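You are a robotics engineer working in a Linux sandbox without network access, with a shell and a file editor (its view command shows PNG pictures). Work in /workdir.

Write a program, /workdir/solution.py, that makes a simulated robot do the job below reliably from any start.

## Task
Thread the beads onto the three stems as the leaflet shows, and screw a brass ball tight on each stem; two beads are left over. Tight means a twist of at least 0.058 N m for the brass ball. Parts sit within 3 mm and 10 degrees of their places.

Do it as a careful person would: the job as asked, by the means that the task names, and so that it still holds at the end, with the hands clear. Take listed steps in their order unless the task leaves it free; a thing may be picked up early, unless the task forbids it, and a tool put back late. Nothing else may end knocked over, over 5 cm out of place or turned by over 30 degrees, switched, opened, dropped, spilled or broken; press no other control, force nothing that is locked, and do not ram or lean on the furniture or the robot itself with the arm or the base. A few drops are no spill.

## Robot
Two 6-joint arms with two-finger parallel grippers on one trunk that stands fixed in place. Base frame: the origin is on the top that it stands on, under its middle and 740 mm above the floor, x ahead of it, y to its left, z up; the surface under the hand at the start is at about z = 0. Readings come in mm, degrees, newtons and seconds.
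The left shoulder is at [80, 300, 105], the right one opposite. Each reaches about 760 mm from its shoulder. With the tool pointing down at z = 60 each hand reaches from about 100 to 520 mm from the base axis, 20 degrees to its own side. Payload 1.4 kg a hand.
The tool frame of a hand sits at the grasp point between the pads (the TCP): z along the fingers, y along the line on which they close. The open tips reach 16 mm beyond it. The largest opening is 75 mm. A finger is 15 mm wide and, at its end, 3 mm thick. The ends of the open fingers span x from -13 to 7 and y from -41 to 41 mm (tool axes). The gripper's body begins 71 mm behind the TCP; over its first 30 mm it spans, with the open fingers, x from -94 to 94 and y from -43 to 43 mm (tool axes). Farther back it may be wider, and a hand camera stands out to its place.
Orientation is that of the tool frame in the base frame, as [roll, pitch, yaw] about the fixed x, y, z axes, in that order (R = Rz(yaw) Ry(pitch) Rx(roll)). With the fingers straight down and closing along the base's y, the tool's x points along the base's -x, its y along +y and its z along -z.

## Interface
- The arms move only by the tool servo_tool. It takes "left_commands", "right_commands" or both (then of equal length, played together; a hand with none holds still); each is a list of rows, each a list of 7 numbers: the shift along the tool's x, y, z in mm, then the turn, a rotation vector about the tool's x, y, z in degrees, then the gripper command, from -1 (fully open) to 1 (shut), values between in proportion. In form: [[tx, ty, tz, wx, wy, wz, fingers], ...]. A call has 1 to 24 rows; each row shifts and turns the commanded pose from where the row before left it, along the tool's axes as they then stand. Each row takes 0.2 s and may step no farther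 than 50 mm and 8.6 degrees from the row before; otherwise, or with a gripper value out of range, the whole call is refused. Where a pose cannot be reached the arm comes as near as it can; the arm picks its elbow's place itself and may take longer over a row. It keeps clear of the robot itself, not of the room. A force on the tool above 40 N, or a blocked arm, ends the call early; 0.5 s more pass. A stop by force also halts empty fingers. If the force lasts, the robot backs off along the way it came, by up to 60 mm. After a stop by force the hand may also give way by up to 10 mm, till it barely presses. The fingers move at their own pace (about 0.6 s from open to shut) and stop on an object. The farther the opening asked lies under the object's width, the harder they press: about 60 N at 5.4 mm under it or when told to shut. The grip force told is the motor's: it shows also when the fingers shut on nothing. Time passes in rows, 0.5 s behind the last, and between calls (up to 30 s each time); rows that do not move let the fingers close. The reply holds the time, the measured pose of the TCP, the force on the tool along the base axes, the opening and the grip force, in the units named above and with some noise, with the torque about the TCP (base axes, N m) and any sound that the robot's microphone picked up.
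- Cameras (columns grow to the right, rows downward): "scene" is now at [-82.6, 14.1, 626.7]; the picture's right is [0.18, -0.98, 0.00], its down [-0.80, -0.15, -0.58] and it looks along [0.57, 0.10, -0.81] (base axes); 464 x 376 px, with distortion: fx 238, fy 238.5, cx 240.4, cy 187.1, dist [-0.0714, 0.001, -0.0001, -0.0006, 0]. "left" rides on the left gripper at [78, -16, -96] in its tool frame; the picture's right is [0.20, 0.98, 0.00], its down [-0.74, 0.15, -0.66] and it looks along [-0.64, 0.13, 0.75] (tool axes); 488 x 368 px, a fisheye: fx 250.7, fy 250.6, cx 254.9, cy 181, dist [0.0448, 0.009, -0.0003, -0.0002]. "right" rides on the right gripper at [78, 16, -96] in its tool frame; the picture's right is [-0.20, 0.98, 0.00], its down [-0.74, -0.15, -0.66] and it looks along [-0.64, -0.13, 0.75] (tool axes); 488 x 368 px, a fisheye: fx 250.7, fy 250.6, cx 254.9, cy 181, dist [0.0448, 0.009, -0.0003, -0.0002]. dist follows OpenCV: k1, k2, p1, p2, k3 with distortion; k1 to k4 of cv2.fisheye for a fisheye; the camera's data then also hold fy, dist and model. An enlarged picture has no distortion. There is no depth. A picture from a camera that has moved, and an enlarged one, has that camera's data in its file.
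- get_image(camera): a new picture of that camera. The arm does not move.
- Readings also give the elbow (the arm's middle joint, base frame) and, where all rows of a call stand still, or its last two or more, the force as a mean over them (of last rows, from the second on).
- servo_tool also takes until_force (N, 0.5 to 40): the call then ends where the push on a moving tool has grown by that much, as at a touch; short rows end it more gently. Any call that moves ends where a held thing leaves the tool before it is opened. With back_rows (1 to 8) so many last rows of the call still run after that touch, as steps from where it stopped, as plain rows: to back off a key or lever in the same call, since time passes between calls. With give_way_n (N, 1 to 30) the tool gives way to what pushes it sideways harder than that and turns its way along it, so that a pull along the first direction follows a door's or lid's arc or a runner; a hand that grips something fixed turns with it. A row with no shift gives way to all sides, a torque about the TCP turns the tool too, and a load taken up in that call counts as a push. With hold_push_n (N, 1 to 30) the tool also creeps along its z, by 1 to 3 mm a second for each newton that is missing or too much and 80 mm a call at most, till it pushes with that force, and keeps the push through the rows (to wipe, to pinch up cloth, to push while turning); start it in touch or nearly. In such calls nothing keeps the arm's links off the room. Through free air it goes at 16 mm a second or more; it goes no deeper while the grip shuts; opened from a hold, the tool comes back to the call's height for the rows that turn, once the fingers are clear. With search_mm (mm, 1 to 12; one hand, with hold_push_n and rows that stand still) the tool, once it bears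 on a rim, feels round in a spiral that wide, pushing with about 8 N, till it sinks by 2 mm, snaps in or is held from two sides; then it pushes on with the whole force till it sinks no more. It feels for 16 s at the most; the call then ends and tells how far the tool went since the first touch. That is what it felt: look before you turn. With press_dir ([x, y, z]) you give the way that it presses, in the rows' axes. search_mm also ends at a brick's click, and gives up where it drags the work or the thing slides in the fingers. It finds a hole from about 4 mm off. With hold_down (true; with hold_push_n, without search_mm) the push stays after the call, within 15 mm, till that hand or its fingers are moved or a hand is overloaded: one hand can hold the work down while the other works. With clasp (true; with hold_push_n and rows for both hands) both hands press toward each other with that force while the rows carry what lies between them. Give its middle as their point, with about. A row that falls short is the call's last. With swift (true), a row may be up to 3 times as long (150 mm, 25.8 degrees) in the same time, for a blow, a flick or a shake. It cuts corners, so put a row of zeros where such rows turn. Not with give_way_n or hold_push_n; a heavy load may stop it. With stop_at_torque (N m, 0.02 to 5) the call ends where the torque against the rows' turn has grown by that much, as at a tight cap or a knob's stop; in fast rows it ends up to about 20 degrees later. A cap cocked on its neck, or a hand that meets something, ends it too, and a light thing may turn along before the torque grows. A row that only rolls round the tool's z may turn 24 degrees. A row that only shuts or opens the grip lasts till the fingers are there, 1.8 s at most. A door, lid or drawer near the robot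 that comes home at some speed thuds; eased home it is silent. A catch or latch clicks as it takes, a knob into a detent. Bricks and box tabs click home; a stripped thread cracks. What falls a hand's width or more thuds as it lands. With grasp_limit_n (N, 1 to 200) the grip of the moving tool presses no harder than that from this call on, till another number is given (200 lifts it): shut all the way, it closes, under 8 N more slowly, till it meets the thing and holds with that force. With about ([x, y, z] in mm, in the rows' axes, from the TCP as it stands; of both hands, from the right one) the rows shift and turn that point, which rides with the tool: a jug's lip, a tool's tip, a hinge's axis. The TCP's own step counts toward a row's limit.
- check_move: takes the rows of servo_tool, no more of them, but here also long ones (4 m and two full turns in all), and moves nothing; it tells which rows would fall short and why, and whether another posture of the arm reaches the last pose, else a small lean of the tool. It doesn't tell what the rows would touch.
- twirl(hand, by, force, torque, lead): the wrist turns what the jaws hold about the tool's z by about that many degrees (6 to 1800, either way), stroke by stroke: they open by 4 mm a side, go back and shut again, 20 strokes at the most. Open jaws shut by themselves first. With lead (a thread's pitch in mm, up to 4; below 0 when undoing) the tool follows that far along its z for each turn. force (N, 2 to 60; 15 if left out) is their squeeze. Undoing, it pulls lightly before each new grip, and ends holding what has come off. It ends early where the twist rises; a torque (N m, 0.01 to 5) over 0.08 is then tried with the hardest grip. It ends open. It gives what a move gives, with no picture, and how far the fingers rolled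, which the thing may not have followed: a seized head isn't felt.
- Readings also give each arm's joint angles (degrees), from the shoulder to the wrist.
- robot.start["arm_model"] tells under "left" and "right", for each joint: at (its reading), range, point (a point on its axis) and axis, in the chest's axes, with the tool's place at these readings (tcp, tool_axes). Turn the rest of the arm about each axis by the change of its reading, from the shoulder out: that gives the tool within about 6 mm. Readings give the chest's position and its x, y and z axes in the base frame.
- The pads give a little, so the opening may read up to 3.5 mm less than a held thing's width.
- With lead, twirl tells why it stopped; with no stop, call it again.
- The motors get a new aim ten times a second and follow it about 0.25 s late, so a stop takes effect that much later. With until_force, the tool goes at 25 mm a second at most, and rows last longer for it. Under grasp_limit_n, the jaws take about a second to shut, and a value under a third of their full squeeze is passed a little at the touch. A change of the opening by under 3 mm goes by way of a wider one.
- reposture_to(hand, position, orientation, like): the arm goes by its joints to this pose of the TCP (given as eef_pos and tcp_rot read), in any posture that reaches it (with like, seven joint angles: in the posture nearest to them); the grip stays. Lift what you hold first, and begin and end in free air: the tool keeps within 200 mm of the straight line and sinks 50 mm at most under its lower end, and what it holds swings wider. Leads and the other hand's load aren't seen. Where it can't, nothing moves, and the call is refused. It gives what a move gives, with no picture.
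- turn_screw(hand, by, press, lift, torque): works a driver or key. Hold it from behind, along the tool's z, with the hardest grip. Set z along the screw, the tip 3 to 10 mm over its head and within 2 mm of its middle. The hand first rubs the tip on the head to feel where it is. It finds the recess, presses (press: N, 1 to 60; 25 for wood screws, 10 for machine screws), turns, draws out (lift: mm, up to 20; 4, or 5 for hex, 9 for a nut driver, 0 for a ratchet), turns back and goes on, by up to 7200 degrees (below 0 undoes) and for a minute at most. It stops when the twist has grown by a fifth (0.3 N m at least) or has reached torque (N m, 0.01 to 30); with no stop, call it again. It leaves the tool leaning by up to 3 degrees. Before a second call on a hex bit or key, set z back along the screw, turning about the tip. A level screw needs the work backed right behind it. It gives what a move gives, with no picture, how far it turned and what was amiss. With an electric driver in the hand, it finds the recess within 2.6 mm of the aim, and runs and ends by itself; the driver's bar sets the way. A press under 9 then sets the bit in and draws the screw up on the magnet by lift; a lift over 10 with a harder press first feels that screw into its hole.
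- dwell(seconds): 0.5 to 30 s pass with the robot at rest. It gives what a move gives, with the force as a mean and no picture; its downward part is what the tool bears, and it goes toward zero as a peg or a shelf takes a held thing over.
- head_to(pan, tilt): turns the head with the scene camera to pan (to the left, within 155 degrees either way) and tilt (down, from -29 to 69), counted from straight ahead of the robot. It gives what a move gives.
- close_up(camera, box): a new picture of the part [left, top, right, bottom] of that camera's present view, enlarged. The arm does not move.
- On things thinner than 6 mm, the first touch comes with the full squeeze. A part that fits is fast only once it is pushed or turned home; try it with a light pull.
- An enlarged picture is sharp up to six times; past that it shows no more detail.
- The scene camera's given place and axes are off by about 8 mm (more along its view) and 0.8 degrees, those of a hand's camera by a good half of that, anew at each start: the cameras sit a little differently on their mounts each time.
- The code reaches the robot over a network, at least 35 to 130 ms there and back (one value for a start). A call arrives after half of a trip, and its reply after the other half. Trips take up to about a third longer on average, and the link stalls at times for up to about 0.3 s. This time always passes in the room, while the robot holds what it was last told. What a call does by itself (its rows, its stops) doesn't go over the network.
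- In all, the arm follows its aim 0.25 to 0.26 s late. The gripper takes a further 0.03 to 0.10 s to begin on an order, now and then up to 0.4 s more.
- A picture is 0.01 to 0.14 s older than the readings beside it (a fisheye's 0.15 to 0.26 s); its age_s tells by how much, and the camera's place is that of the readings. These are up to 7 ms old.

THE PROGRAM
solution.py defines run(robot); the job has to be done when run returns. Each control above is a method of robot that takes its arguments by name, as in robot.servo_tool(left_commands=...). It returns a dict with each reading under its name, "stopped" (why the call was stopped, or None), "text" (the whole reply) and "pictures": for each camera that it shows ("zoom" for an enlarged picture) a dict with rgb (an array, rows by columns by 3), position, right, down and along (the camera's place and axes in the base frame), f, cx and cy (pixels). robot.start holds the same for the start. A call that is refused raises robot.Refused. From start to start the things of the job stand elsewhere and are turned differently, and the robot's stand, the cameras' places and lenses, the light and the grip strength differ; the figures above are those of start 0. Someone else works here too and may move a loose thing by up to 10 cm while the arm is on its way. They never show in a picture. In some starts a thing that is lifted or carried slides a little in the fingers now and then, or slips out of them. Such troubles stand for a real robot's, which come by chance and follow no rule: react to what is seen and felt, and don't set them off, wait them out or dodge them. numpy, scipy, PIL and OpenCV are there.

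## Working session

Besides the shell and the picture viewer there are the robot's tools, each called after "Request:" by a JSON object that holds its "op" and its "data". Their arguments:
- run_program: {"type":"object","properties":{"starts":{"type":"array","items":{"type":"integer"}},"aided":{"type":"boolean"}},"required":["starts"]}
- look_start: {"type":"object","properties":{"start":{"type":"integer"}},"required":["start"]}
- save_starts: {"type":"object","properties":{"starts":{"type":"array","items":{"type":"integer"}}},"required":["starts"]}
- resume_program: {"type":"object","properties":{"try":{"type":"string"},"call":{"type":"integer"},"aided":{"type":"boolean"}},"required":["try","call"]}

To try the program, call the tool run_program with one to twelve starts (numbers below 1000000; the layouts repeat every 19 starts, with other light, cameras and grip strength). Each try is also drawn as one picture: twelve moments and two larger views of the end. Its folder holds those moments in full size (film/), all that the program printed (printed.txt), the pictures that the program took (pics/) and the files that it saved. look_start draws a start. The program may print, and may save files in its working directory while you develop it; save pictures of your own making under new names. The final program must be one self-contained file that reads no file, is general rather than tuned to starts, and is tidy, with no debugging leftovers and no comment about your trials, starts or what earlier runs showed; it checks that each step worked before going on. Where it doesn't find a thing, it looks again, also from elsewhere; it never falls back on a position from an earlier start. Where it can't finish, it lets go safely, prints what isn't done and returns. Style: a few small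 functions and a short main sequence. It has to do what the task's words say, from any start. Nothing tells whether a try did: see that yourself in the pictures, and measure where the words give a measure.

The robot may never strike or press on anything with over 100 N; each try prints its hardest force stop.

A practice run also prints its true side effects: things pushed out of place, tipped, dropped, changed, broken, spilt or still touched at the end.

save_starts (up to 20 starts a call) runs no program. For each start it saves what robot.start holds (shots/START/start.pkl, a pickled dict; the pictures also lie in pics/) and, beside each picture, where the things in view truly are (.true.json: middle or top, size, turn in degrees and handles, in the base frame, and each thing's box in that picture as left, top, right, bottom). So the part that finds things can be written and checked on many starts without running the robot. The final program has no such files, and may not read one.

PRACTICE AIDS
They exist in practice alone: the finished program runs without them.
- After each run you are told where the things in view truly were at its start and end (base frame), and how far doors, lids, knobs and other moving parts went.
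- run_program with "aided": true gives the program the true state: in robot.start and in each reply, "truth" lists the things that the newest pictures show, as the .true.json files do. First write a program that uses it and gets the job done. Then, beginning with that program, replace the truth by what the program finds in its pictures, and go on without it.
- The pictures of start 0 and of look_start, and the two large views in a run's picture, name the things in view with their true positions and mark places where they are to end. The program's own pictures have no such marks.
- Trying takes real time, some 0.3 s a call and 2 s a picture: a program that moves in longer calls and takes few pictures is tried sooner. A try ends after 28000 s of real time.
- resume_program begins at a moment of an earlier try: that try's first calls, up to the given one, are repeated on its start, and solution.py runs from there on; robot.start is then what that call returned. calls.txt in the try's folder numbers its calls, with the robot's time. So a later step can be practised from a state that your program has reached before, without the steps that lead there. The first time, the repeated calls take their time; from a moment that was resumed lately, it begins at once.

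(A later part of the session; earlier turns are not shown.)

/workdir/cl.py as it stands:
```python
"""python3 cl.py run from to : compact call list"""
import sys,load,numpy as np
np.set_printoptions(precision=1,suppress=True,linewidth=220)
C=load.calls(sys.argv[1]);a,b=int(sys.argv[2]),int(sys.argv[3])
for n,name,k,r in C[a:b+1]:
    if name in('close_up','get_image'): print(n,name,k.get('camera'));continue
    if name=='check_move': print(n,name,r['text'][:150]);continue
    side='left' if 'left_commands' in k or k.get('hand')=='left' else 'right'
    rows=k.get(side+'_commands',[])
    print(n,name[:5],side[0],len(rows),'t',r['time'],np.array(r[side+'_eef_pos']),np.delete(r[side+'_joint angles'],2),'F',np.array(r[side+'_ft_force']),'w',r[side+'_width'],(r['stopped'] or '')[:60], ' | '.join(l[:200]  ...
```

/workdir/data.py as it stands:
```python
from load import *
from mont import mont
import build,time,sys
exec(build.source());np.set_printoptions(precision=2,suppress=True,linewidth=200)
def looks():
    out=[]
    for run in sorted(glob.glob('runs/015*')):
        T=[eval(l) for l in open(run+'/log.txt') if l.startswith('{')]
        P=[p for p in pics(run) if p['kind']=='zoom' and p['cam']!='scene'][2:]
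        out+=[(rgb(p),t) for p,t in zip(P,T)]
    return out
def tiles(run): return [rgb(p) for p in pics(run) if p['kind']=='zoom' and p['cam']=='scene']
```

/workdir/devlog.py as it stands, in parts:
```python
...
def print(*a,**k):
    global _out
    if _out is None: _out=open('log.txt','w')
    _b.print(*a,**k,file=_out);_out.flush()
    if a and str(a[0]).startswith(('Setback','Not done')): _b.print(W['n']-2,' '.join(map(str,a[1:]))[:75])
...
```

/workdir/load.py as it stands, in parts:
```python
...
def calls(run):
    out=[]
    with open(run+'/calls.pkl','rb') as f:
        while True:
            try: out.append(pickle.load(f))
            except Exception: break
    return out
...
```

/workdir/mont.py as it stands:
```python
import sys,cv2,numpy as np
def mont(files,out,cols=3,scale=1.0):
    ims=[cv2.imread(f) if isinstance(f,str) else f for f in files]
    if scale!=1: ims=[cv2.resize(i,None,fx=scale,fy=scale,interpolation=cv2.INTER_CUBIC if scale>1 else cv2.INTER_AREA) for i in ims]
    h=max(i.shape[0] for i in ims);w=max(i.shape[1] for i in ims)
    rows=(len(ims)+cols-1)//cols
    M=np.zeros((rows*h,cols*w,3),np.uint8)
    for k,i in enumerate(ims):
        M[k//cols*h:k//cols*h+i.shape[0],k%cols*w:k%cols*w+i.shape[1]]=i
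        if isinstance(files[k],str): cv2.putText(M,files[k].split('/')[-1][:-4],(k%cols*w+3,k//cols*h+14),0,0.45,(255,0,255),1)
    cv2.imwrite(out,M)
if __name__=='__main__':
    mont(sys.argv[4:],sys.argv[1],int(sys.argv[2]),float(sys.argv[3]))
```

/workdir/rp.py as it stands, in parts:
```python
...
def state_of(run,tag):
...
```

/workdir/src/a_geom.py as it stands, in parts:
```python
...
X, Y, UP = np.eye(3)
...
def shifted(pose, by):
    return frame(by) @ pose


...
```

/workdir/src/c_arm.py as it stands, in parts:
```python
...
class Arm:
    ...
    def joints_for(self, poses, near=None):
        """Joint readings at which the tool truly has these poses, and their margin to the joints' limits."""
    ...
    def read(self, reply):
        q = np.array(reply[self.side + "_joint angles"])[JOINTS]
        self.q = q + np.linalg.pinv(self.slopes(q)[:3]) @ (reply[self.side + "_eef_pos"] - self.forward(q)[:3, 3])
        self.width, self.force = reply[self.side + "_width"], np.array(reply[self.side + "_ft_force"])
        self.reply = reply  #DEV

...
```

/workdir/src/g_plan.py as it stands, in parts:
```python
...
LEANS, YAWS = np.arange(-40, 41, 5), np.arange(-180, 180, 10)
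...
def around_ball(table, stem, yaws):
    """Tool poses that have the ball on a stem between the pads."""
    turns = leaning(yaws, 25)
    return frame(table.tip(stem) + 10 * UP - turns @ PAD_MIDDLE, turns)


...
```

```bash
cd /workdir && F() { awk -v a="STEP $2" -v b="STEP $3" 'index($0,a)==1{p=1} index($0,b)==1{p=0} p' runs/031_start$1/log.txt | grep -v "$4" | cut -c1-170 | awk '/check_move/{n++; next} {if(n) print "   (" n " check fails)"; n=0; print}'; }; echo 191; F 191 6_0 7_0 "nudge\|survey\|fit\|TRUE\|lowered"; echo 207; F 207 19_0 20_0 "nudge\|survey\|fit\|lowered"; echo 208; F 208 11_0 12_0 "survey\|fit.*base\|nudge"
```

```text
191
STEP 6_0 put_on_stem (('white', 'cube'), 1) t 385.3 call 243 22:25:04
  plan [312.35 364.7    7.9 ] 90 left 17.3 [102. -40.] [-3.   0.  10.3] 29.8 [0. 0. 0.] lack 0
  plan [312.26 364.61   7.9 ] 90 left 21.0 [11. 30.] [ 4.5  0.  14.2] 29.8 [-2.61 -5.28 -0.08] lack 0
  plan [312.17 364.52   7.9 ] 90 left 16.5 [100. -40.] [-3.   0.  10.3] 29.8 [-0.63 -0.78 -2.48] lack 0
  plan [312.07 364.43   7.9 ] 90 left 21.7 [11. 35.] [ 6.   0.  14.2] 29.8 [-2.79 -3.99 -0.11] lack 0
  plan [311.98 364.35   7.9 ] 90 left 16.5 [101. -40.] [-3.   0.  10.3] 29.8 [-0.08 -0.23 -1.98] lack 0
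  plan [311.87 364.24   7.9 ] 90 left 22.3 [11. 30.] [ 6.   0.  14.2] 29.8 [-2.51 -3.57 -0.27] lack 0
  plan [311.75 364.13   7.9 ] 90 left 16.5 [100. -40.] [-3.   0.  10.3] 29.8 [-0.02 -0.32 -2.39] lack 0
  plan [311.64 364.02   7.9 ] 90 left 20.9 [11. 40.] [ 3.   0.  11.6] 21.8 [-2.62 -3.1  -0.24] lack 0
Setback: the white cube doesn't come into clear view
STEP 6_1 put_on_stem (('white', 'cube'), 1) t 502.1 call 299 22:28:43
  plan [312.34 364.74   7.9 ] 90 left 17.4 [ 99. -40.] [-3.   0.  10.3] 29.8 [0. 0. 0.] lack 0
  plan [312.23 364.64   7.9 ] 90 left 12.0 [101. -40.] [-3.   0.  10.3] 29.8 [-2.61 -5.37 -0.04] lack 0
   shut cube 16.0 17.4
  set down [130.  90.   0.] 157 [-130.   28.]
  plan [130.   90.    7.9] 0 left 8.2 [-90.  25.] [ 1.5  0.  11.6] 29.8 [0. 0. 0.] lack 0
  plan [130.42  90.73   7.9 ] 0 left 8.2 [-130.   25.] [ 1.5  0.  11.6] 29.8 [ 3.04  4.87 -0.22] lack 0
  plan [130.99  91.46   7.9 ] 0 left 4.0 [-130.   25.] [ 1.5  0.  11.6] 29.8 [ 3.89  4.82 -0.23] lack 0
   shut cube 15.7 18.6
  hover [ 0. 25.]
   tilt 0.6 gap 7.8
   threaded [ -0.16  -0.62 -16.91] 5.2
207
STEP 19_0 put_on_stem (('brass', 'ball'), 1) t 1521.4 call 778 22:55:27
   (30 check fails)
  plan [ 168.09 -290.23   15.9 ] 0 left 23.7 [-80.  35.] [ 4.5  0.  12.9] 31.8 [0. 0. 0.] lack 1.3
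  plan [ 167.97 -290.09   15.9 ] 0 left 17.0 [-80.  35.] [ 4.5  0.  12.9] 31.8 [-1.14 -0.84  2.63] lack 1.3
   shut ball 16.8 14.5
Setback: the arm fell short of its aim
STEP 19_1 put_on_stem (('brass', 'ball'), 1) t 1576.1 call 827 22:56:20
  set down [325. 345.   0.] 8 [10. 27.]
  plan [325.  345.   15.9] 0 left 9.1 [-40.  30.] [-1.5  0.   9. ] 31.8 [0. 0. 0.] lack 0
   TRUE look ('brass', 'ball') depth -2.5 across [3.54 1.17 2.77] tilt 0 2
  plan [324.85 344.87  15.9 ] 0 left 4.1 [-40.  30.] [-1.5  0.   9. ] 31.8 [-6.69  0.01 -3.69] lack 0
   shut ball 16.9 12.4
   TRUE hand ('brass', 'ball') depth -3.5 across [2.9  1.41 3.87] tilt 1 2
  hover [-31.  31.]
   TRUE hand ('brass', 'ball') depth -1.2 across [ 0.02 -0.2   0.26] tilt 1 1
   tilt 1.3 gap 4.7
   TRUE hand ('brass', 'ball') depth -0.9 across [-0.81 -1.85  0.07] tilt 2 1
   threaded [-0.57 -0.08 -0.82] 1.0
  hover [-31.  28.]
   TRUE hand ('brass', 'ball') depth -0.9 across [-0.13 -0.65  0.34] tilt 4 0
   tilt 0.4 gap 3.8
   TRUE hand ('brass', 'ball') depth -2.4 across [ 0.59 -0.29  1.4 ] tilt 4 4
   threaded [-1.61 -0.16 -1.78] 3.9
  hover [-31.  30.]
   TRUE hand ('brass', 'ball') depth -2.0 across [-0.33 -0.79  0.06] tilt 1 0
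   tilt 0.2 gap 6.3
   TRUE hand ('brass', 'ball') depth -2.6 across [ 0.01 -0.4   0.42] tilt 0 0
   threaded [ 2.79 -1.09 -4.82] 0.2
208
STEP 11_0 put_on_stem (('blue', 'cube'), 2) t 763.6 call 483 22:33:56
  plan [226.9  256.15  19.9 ] 0 left 10.9 [ 6. 25.] [ 1.5  0.  11.6] 29.8 [0. 0. 0.] lack 0
   fit 100 look 1 [-2.55  1.62 -0.35] 2 [('blue cube', 59)]
   TRUE look ('blue', 'cube') depth 0.9 across [ 1.58 -1.89  1.09] tilt 0 2
  plan [226.71 255.99  19.9 ] 0 left 5.7 [ 9. 30.] [ 1.5  0.  11.6] 29.8 [-2.36  1.78 -0.35] lack 0
   shut cube 15.8 18.6
   TRUE hand ('blue', 'cube') depth 1.5 across [0.72 0.07 1.74] tilt 89 2
   fit 101 in hand 30 [-2.73  0.19 13.58] moved [-3.79  0.31  2.45] 2.5
  hover [ 1. 32.]
   TRUE hand ('blue', 'cube') depth 0.3 across [ 0.09 -0.65 -0.05] tilt 90 1
   fit 104 in hand 33 [-2.23  0.19 14.58] moved [ 0.51 -0.    0.99] 0.0
   tilt 0.7 gap 5.5
   lowered 12.767404163673405 1.9382305304189267
   lowered 12.767404163673405 1.9382305304189267
   TRUE hand ('blue', 'cube') depth -2.2 across [0.78 0.04 2.  ] tilt 91 171
   fit 105 in hand 25 [-3.54  0.21 17.65] moved [-1.32  0.02  3.08] 171.4
   threaded [-0.   -0.53 -3.08] 171.0
  hover [ 1. 40.]
   TRUE hand ('blue', 'cube') depth 1.1 across [ 0.1  -0.47  0.1 ] tilt 90 179
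   fit 108 in hand 37 [-2.16  0.31 15.21] moved [ 1.38  0.1  -2.45] 1.8
   tilt 178.8 gap 6.2
   lowered 12.093927817482282 1.6642853668623319
   lowered 12.093927817482282 1.6642853668623319
   TRUE hand ('blue', 'cube') depth -0.8 across [0.35 0.86 2.17] tilt 92 2
   fit 109 in hand 26 [-3.01  0.13 17.01] moved [-0.86 -0.18  1.8 ] 176.8
   threaded [-1.81 -1.54 -2.74] 2.4
  hover [ 1. 42.]
   TRUE hand ('blue', 'cube') depth 1.6 across [ 0.09 -0.32  0.19] tilt 90 177
   fit 112 in hand 36 [-1.75  0.18 14.58] moved [ 1.26  0.05 -2.43] 176.5
   tilt 177.0 gap 9.0
   lowered 12.85643114292779 1.927427286907754
   lowered 12.85643114292779 1.927427286907754
   TRUE hand ('blue', 'cube') depth -0.1 across [ 0.42 -0.52  1.8 ] tilt 92 176
   fit 113 in hand 32 [-1.8   0.2  14.69] moved [-0.05  0.02  0.11] 0.3
   threaded [ 2.15  0.84 -1.19] 175.9
Setback: the blue cube doesn't go onto its stem
STEP 11_1 put_on_stem (('blue', 'cube'), 2) t 843.9 call 532 22:35:52
  set down [310. 390.   0.] 165 [20. 24.]
   fit 116 on stem -7 [-2.2   0.89 -9.11]
   fit 117 on stem 18 [ -0.92  -3.54 -12.43]
  plan [310.  390.    7.9] 0 left 10.6 [-0. 30.] [ 1.5  0.  11.6] 29.8 [0. 0. 0.] lack 0
   fit 118 look 1 [-0.05 -1.02 -1.49] 89 [('blue cube', 44)]
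   TRUE look ('blue', 'cube') depth 0.9 across [ 1.77 -0.58  2.15] tilt 90 89
  plan [309.81 389.81   7.9 ] 90 left 16.7 [106. -40.] [-3.  -0.  10.3] 29.8 [ 0.14 -0.84 -1.49] lack 0
   fit 119 look 1 [ 0.61 -2.7  -0.51] 90 [('blue cube', 41)]
   TRUE look ('blue', 'cube') depth -0.9 across [ 1.94  1.3  -0.3 ] tilt 90 90
  plan [309.5  389.51   7.9 ] 90 left 12.0 [109. -40.] [-3.   0.  10.3] 29.8 [ 0.92 -2.39 -0.51] lack 0
   shut cube 16.1 17.3
   TRUE hand ('blue', 'cube') depth 0.8 across [ 1.55  1.4  -0.32] tilt 89 89
   fit 120 in hand 44 [-1.09  0.29 10.47] moved [ 2.71 -0.03  0.14] 0.4
  set down [310. 390.   0.] 157 [40. 28.]
  plan [310.  390.    7.9] 0 left 10.0 [-0. 30.] [ 1.5  0.  11.6] 29.8 [0. 0. 0.] lack 0
   fit 121 look 1 [-4.03 -1.6  -3.14] 2 [('blue cube', 70)]
   TRUE look ('blue', 'cube') depth -2.0 across [ 2.03 -2.78  2.  ] tilt 180 2
  plan [309.79 389.79   7.9 ] 0 left 9.9 [39. 30.] [ 1.5  0.  11.6] 29.8 [-3.82 -1.39 -3.14] lack 0
   fit 122 look 1 [-5.85 -4.25 -1.29] 3 [('blue cube', 50)]
   TRUE look ('blue', 'cube') depth 0.4 across [ 2.33 -0.38  1.65] tilt 180 3
  plan [309.51 389.51   7.9 ] 0 left 5.7 [42. 30.] [ 1.5 -0.  11.6] 29.8 [-5.57 -3.97 -1.29] lack 0
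   shut cube 15.7 17.1
   TRUE hand ('blue', 'cube') depth 0.7 across [ 0.91 -0.25  0.93] tilt 180 0
   fit 123 in hand 50 [ 0.06  0.19 11.16] moved [-1.89  0.28  0.18] 0.3
  hover [ 1. 30.]
   TRUE hand ('blue', 'cube') depth 1.0 across [-0.04 -0.16 -0.15] tilt 179 1
   fit 126 in hand 55 [ 0.05  0.24 11.19] moved [-0.01  0.04  0.03] 0.0
   tilt 0.7 gap 5.9
   lowered 0.42004962561772174 0.13920027980433547
   lowered 0.42004962561772174 0.13920027980433547
   TRUE hand ('blue', 'cube') depth -1.9 across [ 0.22 -0.58  0.22] tilt 176 3
   fit 127 in hand 52 [-1.01  0.14 12.62] moved [-1.06 -0.09  1.43] 0.1
   threaded [  0.96   0.33 -14.34] 3.4
   fit 128 on stem 56 [-0.32  0.86 -0.41]
```

```bash
cd /workdir && F() { awk -v a="STEP $2" -v b="STEP $3" 'index($0,a)==1{p=1} index($0,b)==1{p=0} p' runs/031_start$1/log.txt | grep -v "$4" | cut -c1-190 | awk '/check_move/{n++; next} {if(n) print "   (" n " check fails)"; n=0; print}'; }; F 205 0_0 1_0 "survey\|fit.*base\|lowered"; F 205 7_0 8_0 "survey\|fit.*base\|lowered\|nudge"; python3 mont.py v/a.png 4 0.6 runs/031_start208/fits/10[0145]*.jpg runs/031_start208/fits/118*.jpg runs/031_start205/fits/01[45]*.jpg runs/031_start205/fits/02[23]*.jpg
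```

```text
STEP 0_0 put_on_stem (('orange', 'disc'), 0) t 106.2 call 66 22:19:08
   (90 check fails)
  plan [134.39 228.65   5.45] 0 left 13.2 [-0. -5.] [ 3.  -0.  12.9] 38.6 [0. 0. 0.] lack 0
   fit 15 look 1 [-4.    2.73 -1.82] 3 [('orange disc', 103), ('orange round', 28), ('brass ball', 16)]
   TRUE look ('orange', 'disc') depth -1.1 across [ 4.45 -2.58  1.29] tilt 180 3
   (36 check fails)
  plan [134.23 228.49   5.45] 0 left 8.1 [ 3. -5.] [ 3.  -0.  12.9] 38.6 [-3.84  2.89 -1.82] lack 0
   nudge [-1.25 -1.12  1.13]
   nudge [0.05 0.16 0.22]
   nudge [ 0.05  0.16 -4.78]
   nudge [-0.68  0.26 -1.11]
   nudge [-0.87  0.07 -1.01]
   nudge [-0.27  0.77 -1.  ]
   nudge [-0.62  0.36 -0.98]
   shut disc 0.0 5.5
Setback: the fingers didn't close on the disc
STEP 0_1 put_on_stem (('orange', 'disc'), 0) t 164.8 call 208 22:21:22
   fit 18 on stem -40 [-2.81  0.02 -8.83]
   fit 19 on stem -40 [-1.59 -0.98  2.82]
Setback: the arm fell short of its aim
STEP 0_2 put_on_stem (('orange', 'disc'), 0) t 298.6 call 267 22:25:54
   fit 24 on stem -44 [-0.73 -0.62 -0.69]
   fit 25 on stem -40 [-0.68 -0.91  3.28]
  plan [123.32 154.35   5.45] 0 left 10.6 [-0. 15.] [ 3.   0.  12.9] 38.6 [0. 0. 0.] lack 0
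   fit 28 look 1 [ 5.29 -1.3   1.05] 1 [('orange disc', 69), ('orange round', 14), ('brass ball', 4)]
   TRUE look ('orange', 'disc') depth 0.9 across [ 0.36 -0.45  0.24] tilt 180 1
  plan [123.29 154.3    5.45] 0 left 5.4 [ 0. 15.] [ 3.   0.  12.9] 38.6 [ 5.32 -1.24  1.05] lack 0
   nudge [-0.69 -0.26 -0.31]
   nudge [-0.69 -0.26 -5.31]
   nudge [ 0.04 -0.8  -0.03]
   shut disc 23.8 13.2
   TRUE hand ('orange', 'disc') depth 1.3 across [ 0.3  -0.31  0.29] tilt 180 1
   fit 29 in hand 79 [ 3.27  0.02 12.37] moved [ 0.3   0.82 -0.57] 0.7
  hover [-20.  15.]
   TRUE hand ('orange', 'disc') depth -0.5 across [0.2  0.24 0.18] tilt 180 0
   fit 32 in hand 88 [ 2.79  0.22 12.92] moved [-0.48  0.2   0.55] 0.3
   tilt 0.4 gap 5.1
   nudge [-1.15  0.04  0.  ]
   nudge [ 0.27 -0.5   1.49]
   TRUE hand ('orange', 'disc') depth -0.6 across [ 0.58 -0.33  0.67] tilt 177 3
   fit 33 in hand 74 [ 2.84  0.24 12.89] moved [ 0.05  0.01 -0.03] 0.2
   threaded [ -0.37   0.47 -12.  ] 3.2
   fit 34 on stem 96 [-0.8   0.22  0.86]
STEP 7_0 put_on_stem (('red', 'round'), 1) t 787.6 call 547 22:36:45
   (6 check fails)
   fit 80 look 1 [ 8.47 -7.34 10.88] 2 [('red round', 75), ('red barrel', 33)]
   TRUE look ('red', 'round') depth 0.1 across [ 1.27 -2.6   1.47] tilt 0 2
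   (1 check fails)
  plan [177.12 289.36  20.7 ] 0 left 4.0 [-89.  20.] [ 1.5  0.  10.3] 34.6 [ 0.    0.   -1.12] lack 0
   stopped: ["rm can: row 3 (row 3: the arm would meet the robot's body; short by 6.0 mm and 0.0 degrees)"]
Setback: the arm fell short of its aim
STEP 7_1 put_on_stem (('red', 'round'), 1) t 822.0 call 565 22:37:44
   fit 83 on stem -15 [ -2.25   1.91 -12.01]
   fit 84 on stem -28 [-3.17  2.8  -2.78]
   (58 check fails)
  plan [178.81 286.81  20.7 ] 0 left 8.9 [30.  5.] [-1.5  0.  10.3] 34.6 [0. 0. 0.] lack 0
   fit 85 look 1 [-3.59  0.81  0.49] 1 [('red round', 77), ('red barrel', 27)]
   TRUE look ('red', 'round') depth 1.1 across [ 2.74 -1.25  0.76] tilt 0 1
   (41 check fails)
  plan [178.75 286.74  20.7 ] 0 left 2.7 [30. 10.] [-1.5  0.  10.3] 34.6 [-3.53  0.87  0.49] lack 0
   shut round 19.7 15.7
   TRUE hand ('red', 'round') depth -0.4 across [ 1.63 -0.73  0.85] tilt 0 2
   fit 86 in hand 80 [-2.22  0.25 11.38] moved [-0.39  0.51  1.18] 2.1
  set down [310. 390.   0.] 0 [30. 11.]
  plan [310.  390.    8.7] 0 left 3.2 [30. 25.] [ 1.5  0.  10.3] 34.6 [0. 0. 0.] lack 0
   fit 87 look 1 [-0.45  0.6  -1.87] 2 [('red round', 66), ('red barrel', 16)]
   TRUE look ('red', 'round') depth -0.4 across [1.95 0.47 1.88] tilt 0 2
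  plan [309.9 389.9   8.7] 0 left 3.1 [30. 25.] [ 1.5  0.  10.3] 34.6 [-0.34  0.71 -1.87] lack 0
   shut round 19.5 14.8
   TRUE hand ('red', 'round') depth -0.1 across [0.72 0.76 1.8 ] tilt 0 1
   fit 88 in hand 75 [2.74 0.2  9.51] moved [ 0.61 -0.25 -0.24] 1.0
  hover [-20.  25.]
   TRUE hand ('red', 'round') depth -0.6 across [-0.1  -0.3  -0.05] tilt 9 172
   fit 91 in hand 56 [ 2.6   0.12 10.4 ] moved [-0.14 -0.07  0.89] 171.6
   tilt 171.5 gap 5.8
  hover [-20.  24.]
   TRUE hand ('red', 'round') depth -1.5 across [0.09 0.18 0.05] tilt 1 180
   fit 94 in hand 74 [ 1.81  0.32 11.26] moved [-0.8   0.19  0.86] 0.4
   tilt 179.7 gap 6.2
   TRUE hand ('red', 'round') depth -1.9 across [ 0.07 -1.03  0.51] tilt 5 176
   fit 95 in hand 80 [ 1.98  0.28 11.22] moved [ 0.17 -0.03 -0.04] 0.5
   threaded [  1.01   0.04 -13.29] 176.0
   fit 96 on stem 60 [0.63 1.13 0.1 ]
```

View /workdir/v/a.png

```text
read_image /workdir/v/a.png failed: ret.returncode=1, ret.stderr=b'convert: the picture is 5184x1944 pixels; each side may be at most 4096\n'
```

```bash
cd /workdir && python3 mont.py v/a.png 3 0.6 runs/031_start208/fits/10[0145]*.jpg runs/031_start208/fits/118*.jpg runs/031_start205/fits/015*.jpg; python3 cl.py runs/031_start205 190 267 | grep -v check_move | cut -c1-230
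```

```text
200 servo l 10 t 151.5 [135.7 218.7  20.4] [ 28.8 -22.1 147.5  57.9  86.5  34.7] F [ 0.1 -2.2  3.3] w 39.1  
201 servo l 4 t 152.9 [134.5 217.5  21.3] [ 28.8 -22.1 147.4  58.1  86.2  35.1] F [-1.9  0.1 -3.4] w 39.1  
202 servo l 4 t 154.3 [135.1 217.4  17.7] [ 29.  -22.1 148.2  56.9  86.3  35.1] F [ 1.9 -0.3  5.3] w 38.8  
203 servo l 4 t 155.8 [135.3 217.6  17.6] [ 28.9 -22.1 148.2  56.9  86.3  35.1] F [ 2.6 -1.1  8.3] w 38.8  
204 servo l 4 t 157.2 [134.7 216.9  17.6] [ 29.1 -22.1 148.2  56.8  86.2  35.1] F [ 0.1  1.3 10. ] w 38.7  
205 servo l 4 t 158.6 [135.  217.3  17.6] [ 29.1 -22.3 148.3  56.8  86.4  35.4] F [ 2.5 -0.7  9.3] w 38.7  
206 servo l 4 t 160.0 [134.9 217.3  17.5] [ 29.1 -22.3 148.3  56.8  86.4  35.4] F [ 2.8 -1.1 11.3] w 38.8  
207 servo l 1 t 163.6 [134.6 220.4  17.1] [ 29.2 -22.6 148.5  57.1  87.4  35.7] F [ 5.4  1.7 10.7] w 0.0  
208 servo l 1 t 164.8 [136.6 205.7  18.9] [ 29.2 -22.6 148.3  55.3  83.5  36.5] F [ 0.8 -1.3 11.2] w 38.7  
209 servo l 9 t 167.3 [135.2 205.7  49.2] [ 29.3 -25.1 142.6  64.   83.4  36.5] F [-0.1  0.3 -3.6] w 39.0  
210 repos l 0 t 168.2 [135.6 205.6  49.1] [ 29.3 -25.1 142.6  63.9  83.4  36.5] F [-0.3 -1.1  0. ] w 39.0  
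211 servo l 3 t 169.5 [196.8 152.4  80. ] [ 33.4  -8.1 123.5  64.9  83.2  40.4] F [-2.7  3.9 -2. ] w 39.0  
212 servo l 19 t 173.9 [192.5 530.6 220.4] [-60.8  -6.9  88.9  77.4  89.5   2.3] F [-1.5 -3.6 -6.6] w 39.0  
213 get_image scene
214 close_up scene
215 close_up scene
216 close_up scene
217 close_up scene
218 close_up scene
219 close_up scene
220 close_up scene
222 repos l 0 t 194.0 [193.3 531.3 222. ] [-60.8  -6.8  88.5  77.5  89.4   2.3] F [0.9 0.5 1.6] w 39.0  
223 servo l 21 t 198.8 [224.1 113.4 173.4] [ 49.6 -23.1 114.4  58.   94.3  11.2] F [ 4.1 -2.6  4.5] w 39.0  
224 close_up left
226 repos l 0 t 200.1 [224.2 113.5 173.2] [ 49.5 -23.  114.4  58.   94.3  11.2] F [ 0.7 -0.4  0.5] w 39.0  
227 servo l 13 t 203.3 [267.6 131.6 171.8] [ 31.3 -13.6 107.2  64.5  67.7 -41.5] F [-6.3  0.  -5.1] w 39.0  
228 close_up left
229 repos l 0 t 204.5 [267.4 131.5 171.9] [ 31.3 -13.6 107.2  64.5  67.7 -41.5] F [ 0.  -0.2 -0.6] w 39.0  
230 servo l 24 t 209.9 [193.8 531.7 221.6] [-60.8  -6.7  88.4  77.4  89.3   2.3] F [-2.6 -3.8 -4.9] w 39.0  
231 servo l 3 t 211.1 [193.8 531.7 221.7] [-60.8  -6.7  88.4  77.4  89.3   2.3] F [-2.  -2.7 -4. ] w 39.0  
232 get_image scene
233 close_up scene
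234 close_up scene
235 close_up scene
236 close_up scene
237 close_up scene
238 close_up scene
239 close_up scene
241 repos l 0 t 229.9 [194.7 532.2 222.8] [-60.7  -6.6  88.1  77.4  89.2   2.3] F [0.7 2.2 2.3] w 39.0  
242 servo l 19 t 234.3 [332.  122.2 190.7] [ 7.5  5.4 99.4 76.3 49.8 89.3] F [0.4 0.5 3.9] w 39.0  
243 close_up left
245 repos l 0 t 240.4 [331.6 122.3 190.3] [ 7.5  5.4 99.5 76.4 49.8 89.2] F [ 0.7  0.2 -0.3] w 39.0  
246 servo l 4 t 241.8 [187.4 103.2 196.2] [ 20.7 -28.3 125.7  72.2  50.1 105.8] F [0.5 2.5 4. ] w 39.0  
247 servo l 7 t 243.8 [165.9 124.5 195.4] [ 15.9 -34.  127.9  79.1  50.1 100.9] F [ 0.1 -2.8  2.9] w 39.0  
248 close_up left
250 repos l 0 t 250.0 [165.8 124.5 195. ] [ 15.9 -34.  128.   79.1  50.1 100.9] F [-0.8  0.  -0.1] w 39.0  
251 servo l 1 t 250.8 [188.3 101.3 190.6] [ 21.3 -27.3 126.2  71.6  50.4 106.8] F [-0.3  0.7 -4.4] w 39.0  
252 servo l 24 t 256.2 [164.4 189.5 146.6] [ 54.5 -25.6 118.7  77.9  91.7 -21.5] F [-0.9  3.4 -5.2] w 39.0  
253 servo l 15 t 259.9 [221.8 140.8 208.4] [  75.   -24.5  114.3   81.4  117.6 -102.8] F [ 1.6  4.2 -4.7] w 39.0  
254 servo l 7 t 261.9 [218.  144.6 211.7] [  75.9  -26.2  114.7   82.4  118.  -104.2] F [ 2.  -1.9  3.4] w 39.0  
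255 close_up left
256 repos l 0 t 268.9 [217.9 144.8 211.2] [  75.9  -26.2  114.8   82.4  117.9 -104.2] F [-0.4 -0.1  0.1] w 39.0  
257 servo l 1 t 269.7 [223.1 140.8 210.1] [  74.7  -24.9  114.4   81.4  117.9 -105.4] F [-2.2  2.7 -4.8] w 39.0  
258 servo l 24 t 275.1 [266.9 417.5 211.7] [-18.  -12.9  97.   78.6  98.5 -32.1] F [-2.8 -1.5 -4. ] w 39.0  
259 servo l 17 t 279.1 [193.3 530.6 222.9] [-60.6  -7.1  88.6  77.3  89.6   2.5] F [-2.2 -5.5 -5.7] w 39.0  
261 repos r 0 t 280.1 [ 186.7 -554.2  229.4] [-64.8  -5.9  86.6  74.9  87.7  -0.3] F [-0.9  2.8 -3.6] w 50.0  
262 servo r 24 t 285.6 [222.6  21.9 265.4] [ 40.8   2.6  86.5  76.6  50.6 108.6] F [-2.1 -1.9 -0.2] w 50.0  
263 close_up right
264 repos r 0 t 291.4 [222.8  21.6 265.3] [ 40.7   2.6  86.5  76.7  50.7 108.6] F [ 0.7 -0.4  0.2] w 50.0  
265 servo r 24 t 296.8 [ 192.2 -565.3  241.8] [-65.   -4.7  83.1  74.6  87.4  -0.2] F [ 4.  -3.2  5.9] w 50.0  
266 servo r 2 t 297.8 [ 192.1 -565.3  241.8] [-65.   -4.7  83.1  74.6  87.4  -0.2] F [ 3.3 -5.1  4.9] w 50.0  
267 repos r 0 t 298.6 [ 192.8 -564.7  241.8] [-64.9  -4.6  83.2  74.6  87.3  -0.2] F [ 0.6  0.3 -0.3] w 50.0  
```

View /workdir/v/a.png

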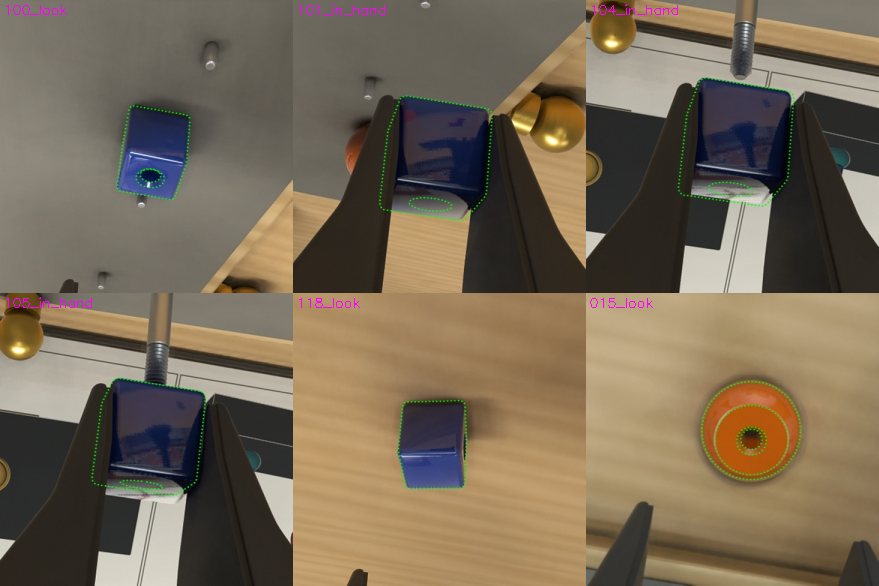

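```bash
cd /workdir && cat > t_tr.py <<'EOF'
exec(open('rp.py').read())
C=calls('runs/'+sys.argv[1])
for n,name,k,r in C[int(sys.argv[2]):int(sys.argv[3])]:
    s='left' if 'left_commands' in k or k.get('hand')=='left' else 'right'
    print(n,name,s[0],len(k.get(s+'_commands',[])),r.get(s+'_eef_pos'),r.get(s+'_ft_force'),r.get(s+'_width'),[(np.round(t['centre'],1).tolist(),t['tilt']) for t in r.get('truth',[]) if t['name'].startswith(sys.argv[4])])
EOF
python3 t_tr.py 031_start208 484 500 'blue cube'; python3 t_tr.py 031_start205 196 212 'orange disc'; python3 cl.py runs/031_start207 812 828 | grep -v check_move | cut -c1-200
```

```text
484 reposture_to r 0 [258.5, -43.0, 162.8] [-0.1, -0.3, 0.0] 37.0 [([234.0, 246.0, 20.0], 0)]
485 servo_tool r 23 [192.1, -548.7, 223.9] [2.7, -3.7, 3.8] 37.0 [([234.0, 246.0, 20.0], 0)]
486 check_move l 21 None None None [([234.0, 246.0, 20.0], 0)]
487 servo_tool l 1 [207.9, 518.3, 216.0] [1.1, 1.7, 0.9] 30.9 [([234.0, 246.0, 20.0], 0)]
488 reposture_to l 0 [208.0, 518.4, 215.9] [0.0, -0.2, -0.6] 30.9 [([234.0, 246.0, 20.0], 0)]
489 servo_tool l 10 [281.3, 220.2, 78.8] [4.0, -1.3, 2.6] 29.6 [([234.0, 246.0, 20.0], 0)]
490 servo_tool l 8 [226.3, 248.5, 79.8] [1.0, -2.4, 2.4] 29.6 [([234.0, 246.0, 20.0], 0)]
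491 close_up r 0 None None None [([234.0, 246.0, 20.0], 0)]
492 check_move l 22 None None None [([234.0, 246.0, 20.0], 0)]
493 servo_tool l 7 [221.4, 248.9, 77.3] [1.9, 1.9, 4.3] 29.6 [([234.0, 246.0, 20.0], 0)]
494 servo_tool l 10 [228.1, 250.4, 34.0] [0.0, -1.8, 3.2] 29.7 [([239.0, 242.0, 20.0], 90)]
495 servo_tool l 4 [225.3, 251.1, 26.6] [-1.9, -3.1, 6.3] 29.6 [([238.0, 244.0, 20.0], 90)]
496 servo_tool l 4 [227.3, 249.2, 27.7] [-2.2, -1.3, -2.9] 29.6 [([238.0, 244.0, 20.0], 90)]
497 servo_tool l 1 [228.3, 248.4, 28.2] [-2.0, 0.6, 0.1] 15.8 [([239.0, 248.0, 20.0], 88)]
498 servo_tool l 11 [217.2, 247.2, 75.1] [1.2, 2.9, -5.5] 15.8 [([228.0, 247.0, 68.0], 89)]
499 close_up r 0 None None None [([228.0, 247.0, 68.0], 89)]
196 check_move l 21 None None None [([133.0, 218.0, 6.0], 180)]
197 check_move l 21 None None None [([133.0, 218.0, 6.0], 180)]
198 check_move l 22 None None None [([133.0, 218.0, 6.0], 180)]
199 check_move l 21 None None None [([133.0, 218.0, 6.0], 180)]
200 servo_tool l 10 [135.7, 218.7, 20.4] [0.1, -2.2, 3.3] 39.1 [([128.0, 142.0, 6.0], 180)]
201 servo_tool l 4 [134.5, 217.5, 21.3] [-1.9, 0.1, -3.4] 39.1 [([128.0, 142.0, 6.0], 180)]
202 servo_tool l 4 [135.1, 217.4, 17.7] [1.9, -0.3, 5.3] 38.8 [([128.0, 142.0, 6.0], 180)]
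203 servo_tool l 4 [135.3, 217.6, 17.6] [2.6, -1.1, 8.3] 38.8 [([128.0, 142.0, 6.0], 180)]
204 servo_tool l 4 [134.7, 216.9, 17.6] [0.1, 1.3, 10.0] 38.7 [([128.0, 142.0, 6.0], 180)]
205 servo_tool l 4 [135.0, 217.3, 17.6] [2.5, -0.7, 9.3] 38.7 [([128.0, 142.0, 6.0], 180)]
206 servo_tool l 4 [134.9, 217.3, 17.5] [2.8, -1.1, 11.3] 38.8 [([128.0, 142.0, 6.0], 180)]
207 servo_tool l 1 [134.6, 220.4, 17.1] [5.4, 1.7, 10.7] 0.0 [([128.0, 142.0, 6.0], 180)]
208 servo_tool l 1 [136.6, 205.7, 18.9] [0.8, -1.3, 11.2] 38.7 [([128.0, 142.0, 6.0], 180)]
209 servo_tool l 9 [135.2, 205.7, 49.2] [-0.1, 0.3, -3.6] 39.0 [([128.0, 142.0, 6.0], 180)]
210 reposture_to l 0 [135.6, 205.6, 49.1] [-0.3, -1.1, 0.0] 39.0 [([128.0, 142.0, 6.0], 180)]
211 servo_tool l 3 [196.8, 152.4, 80.0] [-2.7, 3.9, -2.0] 39.0 [([128.0, 142.0, 6.0], 180)]
812 servo r 1 t 1547.8 [ 197.  -522.4  218.7] [-58.5  -5.5  87.7  79.9  89.8  -0.2] F [ 2.2 -3.4  3.9] w 28.7  
814 servo l 1 t 1549.3 [177.1 520.3 216.6] [-61.4  -6.3  88.7  81.8  89.6  -5.3] F [-0.7  0.  -0.5] w 31.9  
815 repos l 0 t 1550.1 [177.1 520.3 216.6] [-61.4  -6.3  88.7  81.8  89.6  -5.3] F [-0.2 -0.9  0.3] w 31.9  
816 servo l 24 t 1555.5 [446.8  38.7 181.4] [34.4 31.1 53.4 68.  89.3 -6.8] F [-9.2  7.3 -6.8] w 31.9  
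817 servo l 11 t 1558.3 [ 173.7 -241.9  139.6] [78.5 48.8 35.3 62.1 89.4 -7. ] F [-3.9 14.2 -5.8] w 31.9  
818 servo l 8 t 1560.5 [ 180.1 -261.    59.6] [78.3 56.9 37.6 55.1 89.6 -6. ] F [-0.1 -1.5  1.9] w 31.9  
819 close_up left
821 servo l 7 t 1565.2 [ 179.1 -267.1   73.4] [78.4 57.5 33.9 56.5 89.5 -5.7] F [-1.7  8.7 -2.1] w 31.9  
822 servo l 10 t 1567.9 [ 181.3 -271.7   32. ] [78.3 58.5 41.4 48.7 89.7 -5.7] F [-0.7 -1.4  3.1] w 31.9  
823 servo l 4 t 1569.3 [ 182.2 -273.3   29.4] [78.3 58.6 42.  47.7 89.7 -5.7] F [-0.9  0.3  3. ] w 31.9  
824 servo l 4 t 1570.7 [ 181.4 -273.3   26.9] [78.3 58.5 42.7 47.2 89.5 -5.6] F [-0.6 -2.2  4.6] w 31.8  
825 servo l 1 t 1572.5 [ 182.3 -274.8   26.9] [78.3 58.6 42.6 46.8 89.7 -5.7] F [-1.5  5.9  2.7] w 16.8  
826 servo l 11 t 1575.3 [ 180.  -262.9   58.2] [78.3 57.3 37.3 54.8 89.7 -5.7] F [-1.3  5.5 -3.5] w 16.8  
827 repos l 0 t 1576.1 [ 180.1 -262.8   58.1] [78.3 57.2 37.5 54.7 89.8 -5.7] F [-0.2  1.9 -1.3] w 16.8  
828 repos l 0 t 1576.9 [ 180.2 -262.7   58. ] [78.3 57.2 37.6 54.7 89.8 -5.8] F [0.5 0.3 0.1] w 16.8  
```

```bash
cd /workdir && cat > t_st.py <<'EOF'
exec(open('rp.py').read())
arms,t=state_of('runs/031_start195','20_0')
for a in arms:
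    T=around_ball(t,1,YAWS)
    for h in (0,22,30,50): print(a.side,h,a.joints_for(shifted(T,h*UP))[1].round().astype(int).tolist())
print(YAWS.tolist())
EOF
export OMP_NUM_THREADS=1 OPENBLAS_NUM_THREADS=1; python3 t_st.py; grep -h "strokes\|turned" runs/031_start195/log.txt | cut -c1-100 | tail -22; grep -c "SOUND" runs/031_*/log.txt; grep -h SOUND runs/031_*/log.txt | sort | uniq -c
```

```text
left 0 [-99, -26, -18, -10, -3, 3, 9, 15, 20, 23, 26, 28, 28, 28, 26, 24, 20, 16, 11, 5, -2, -9, -16, -24, -34, -99, -99, -99, -99, -99, -99, -99, -99, -99, -99, -99]
left 22 [-99, -99, -30, -19, -10, -3, 3, 9, 14, 18, 20, 22, 23, 22, 21, 18, 15, 10, 5, -2, -9, -17, -27, -99, -99, -99, -99, -99, -99, -99, -99, -99, -99, -99, -99, -99]
left 30 [-99, -99, -99, -23, -14, -6, 1, 7, 12, 15, 18, 20, 21, 20, 19, 16, 13, 8, 2, -4, -12, -21, -99, -99, -99, -99, -99, -99, -99, -99, -99, -99, -99, -99, -99, -99]
left 50 [-99, -99, -99, -99, -27, -14, -6, 0, 6, 10, 13, 15, 15, 15, 13, 11, 7, 2, -4, -12, -23, -99, -99, -99, -99, -99, -99, -99, -99, -99, -99, -99, -99, -99, -99, -99]
right 0 [-20, -28, -36, -45, -53, -61, -54, -46, -38, -29, -20, -17, -13, -8, -3, 2, 8, 13, 17, 21, 25, 27, 28, 29, 29, 27, 25, 22, 19, 14, 9, 4, -1, -7, -11, -16]
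right 22 [-26, -29, -36, -45, -53, -61, -54, -46, -38, -30, -26, -23, -18, -13, -8, -3, 2, 8, 12, 16, 20, 22, 23, 24, 24, 22, 20, 17, 13, 9, 4, -1, -7, -12, -17, -22]
right 30 [-28, -31, -36, -45, -53, -61, -54, -46, -38, -32, -29, -25, -21, -16, -10, -5, 0, 6, 10, 14, 18, 20, 22, 22, 22, 21, 18, 15, 11, 7, 2, -3, -9, -14, -19, -24]
right 50 [-34, -38, -41, -45, -53, -67, -54, -46, -42, -39, -36, -31, -27, -21, -16, -10, -5, 1, 5, 9, 13, 15, 17, 17, 17, 16, 14, 10, 7, 2, -3, -9, -14, -20, -25, -30]
[-180, -170, -160, -150, -140, -130, -120, -110, -100, -90, -80, -70, -60, -50, -40, -30, -20, -10, 0, 10, 20, 30, 40, 50, 60, 70, 80, 90, 100, 110, 120, 130, 140, 150, 160, 170]
  strokes left -120 0
  strokes right -10 0
   turned 120 [-0.93  1.79 10.07] [0.04, 0.05, 0.1]
   turned 119 [-1.65  1.79 10.46] [0.04, 0.02, 0.12]
   turned 120 [-1.31  1.7   9.89] [0.07, 0.04, 0.12]
   turned 120 [-1.31  1.81  9.89] [0.03, 0.04, 0.09]
   turned 120 [-0.83  1.47 10.28] [0.03, 0.07, 0.11]
   turned 120 [-1.7   1.68  9.7 ] [0.08, 0.0, 0.13]
   turned 120 [-2.03  1.57  9.97] [0.14, 0.03, 0.08]
   turned 119 [-1.01  1.89 10.2 ] [0.04, 0.11, 0.08]
   turned 120 [-1.54  1.78  9.67] [-0.01, 0.06, 0.12]
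   turned 119 [-2.06  1.87 10.25] [0.08, 0.11, 0.12]
   turned 119 [-0.95  1.59  9.76] [-0.01, 0.11, 0.08]
   turned 119 [-1.74  1.81  9.67] [0.01, 0.08, 0.12]
   turned 120 [-0.95  1.59  9.94] [0.04, 0.05, 0.12]
   turned 119 [-1.04  1.59  9.76] [0.01, 0.1, 0.12]
   turned 120 [-1.65  1.68  9.95] [0.06, 0.06, 0.1]
   turned 119 [-1.32  1.71  9.78] [0.05, 0.07, 0.1]
   turned 120 [-1.63  1.58 10.17] [0.04, 0.03, 0.06]
   turned 119 [-1.64  1.57  9.17] [0.03, 0.09, 0.15]
   turned 34 [ 0.2  -0.53 10.39] [-0.02, 0.07, 0.06]
   turned 5 [ 1.65 -0.65  9.25] [-0.08, 0.02, 0.04]
runs/031_start191/log.txt:2
runs/031_start193/log.txt:2
runs/031_start195/log.txt:2
runs/031_start196/log.txt:1
runs/031_start200/log.txt:2
runs/031_start201/log.txt:0
runs/031_start202/log.txt:2
runs/031_start203/log.txt:0
runs/031_start204/log.txt:1
runs/031_start205/log.txt:1
runs/031_start207/log.txt:2
runs/031_start208/log.txt:1
     16    SOUND heard: thud
```

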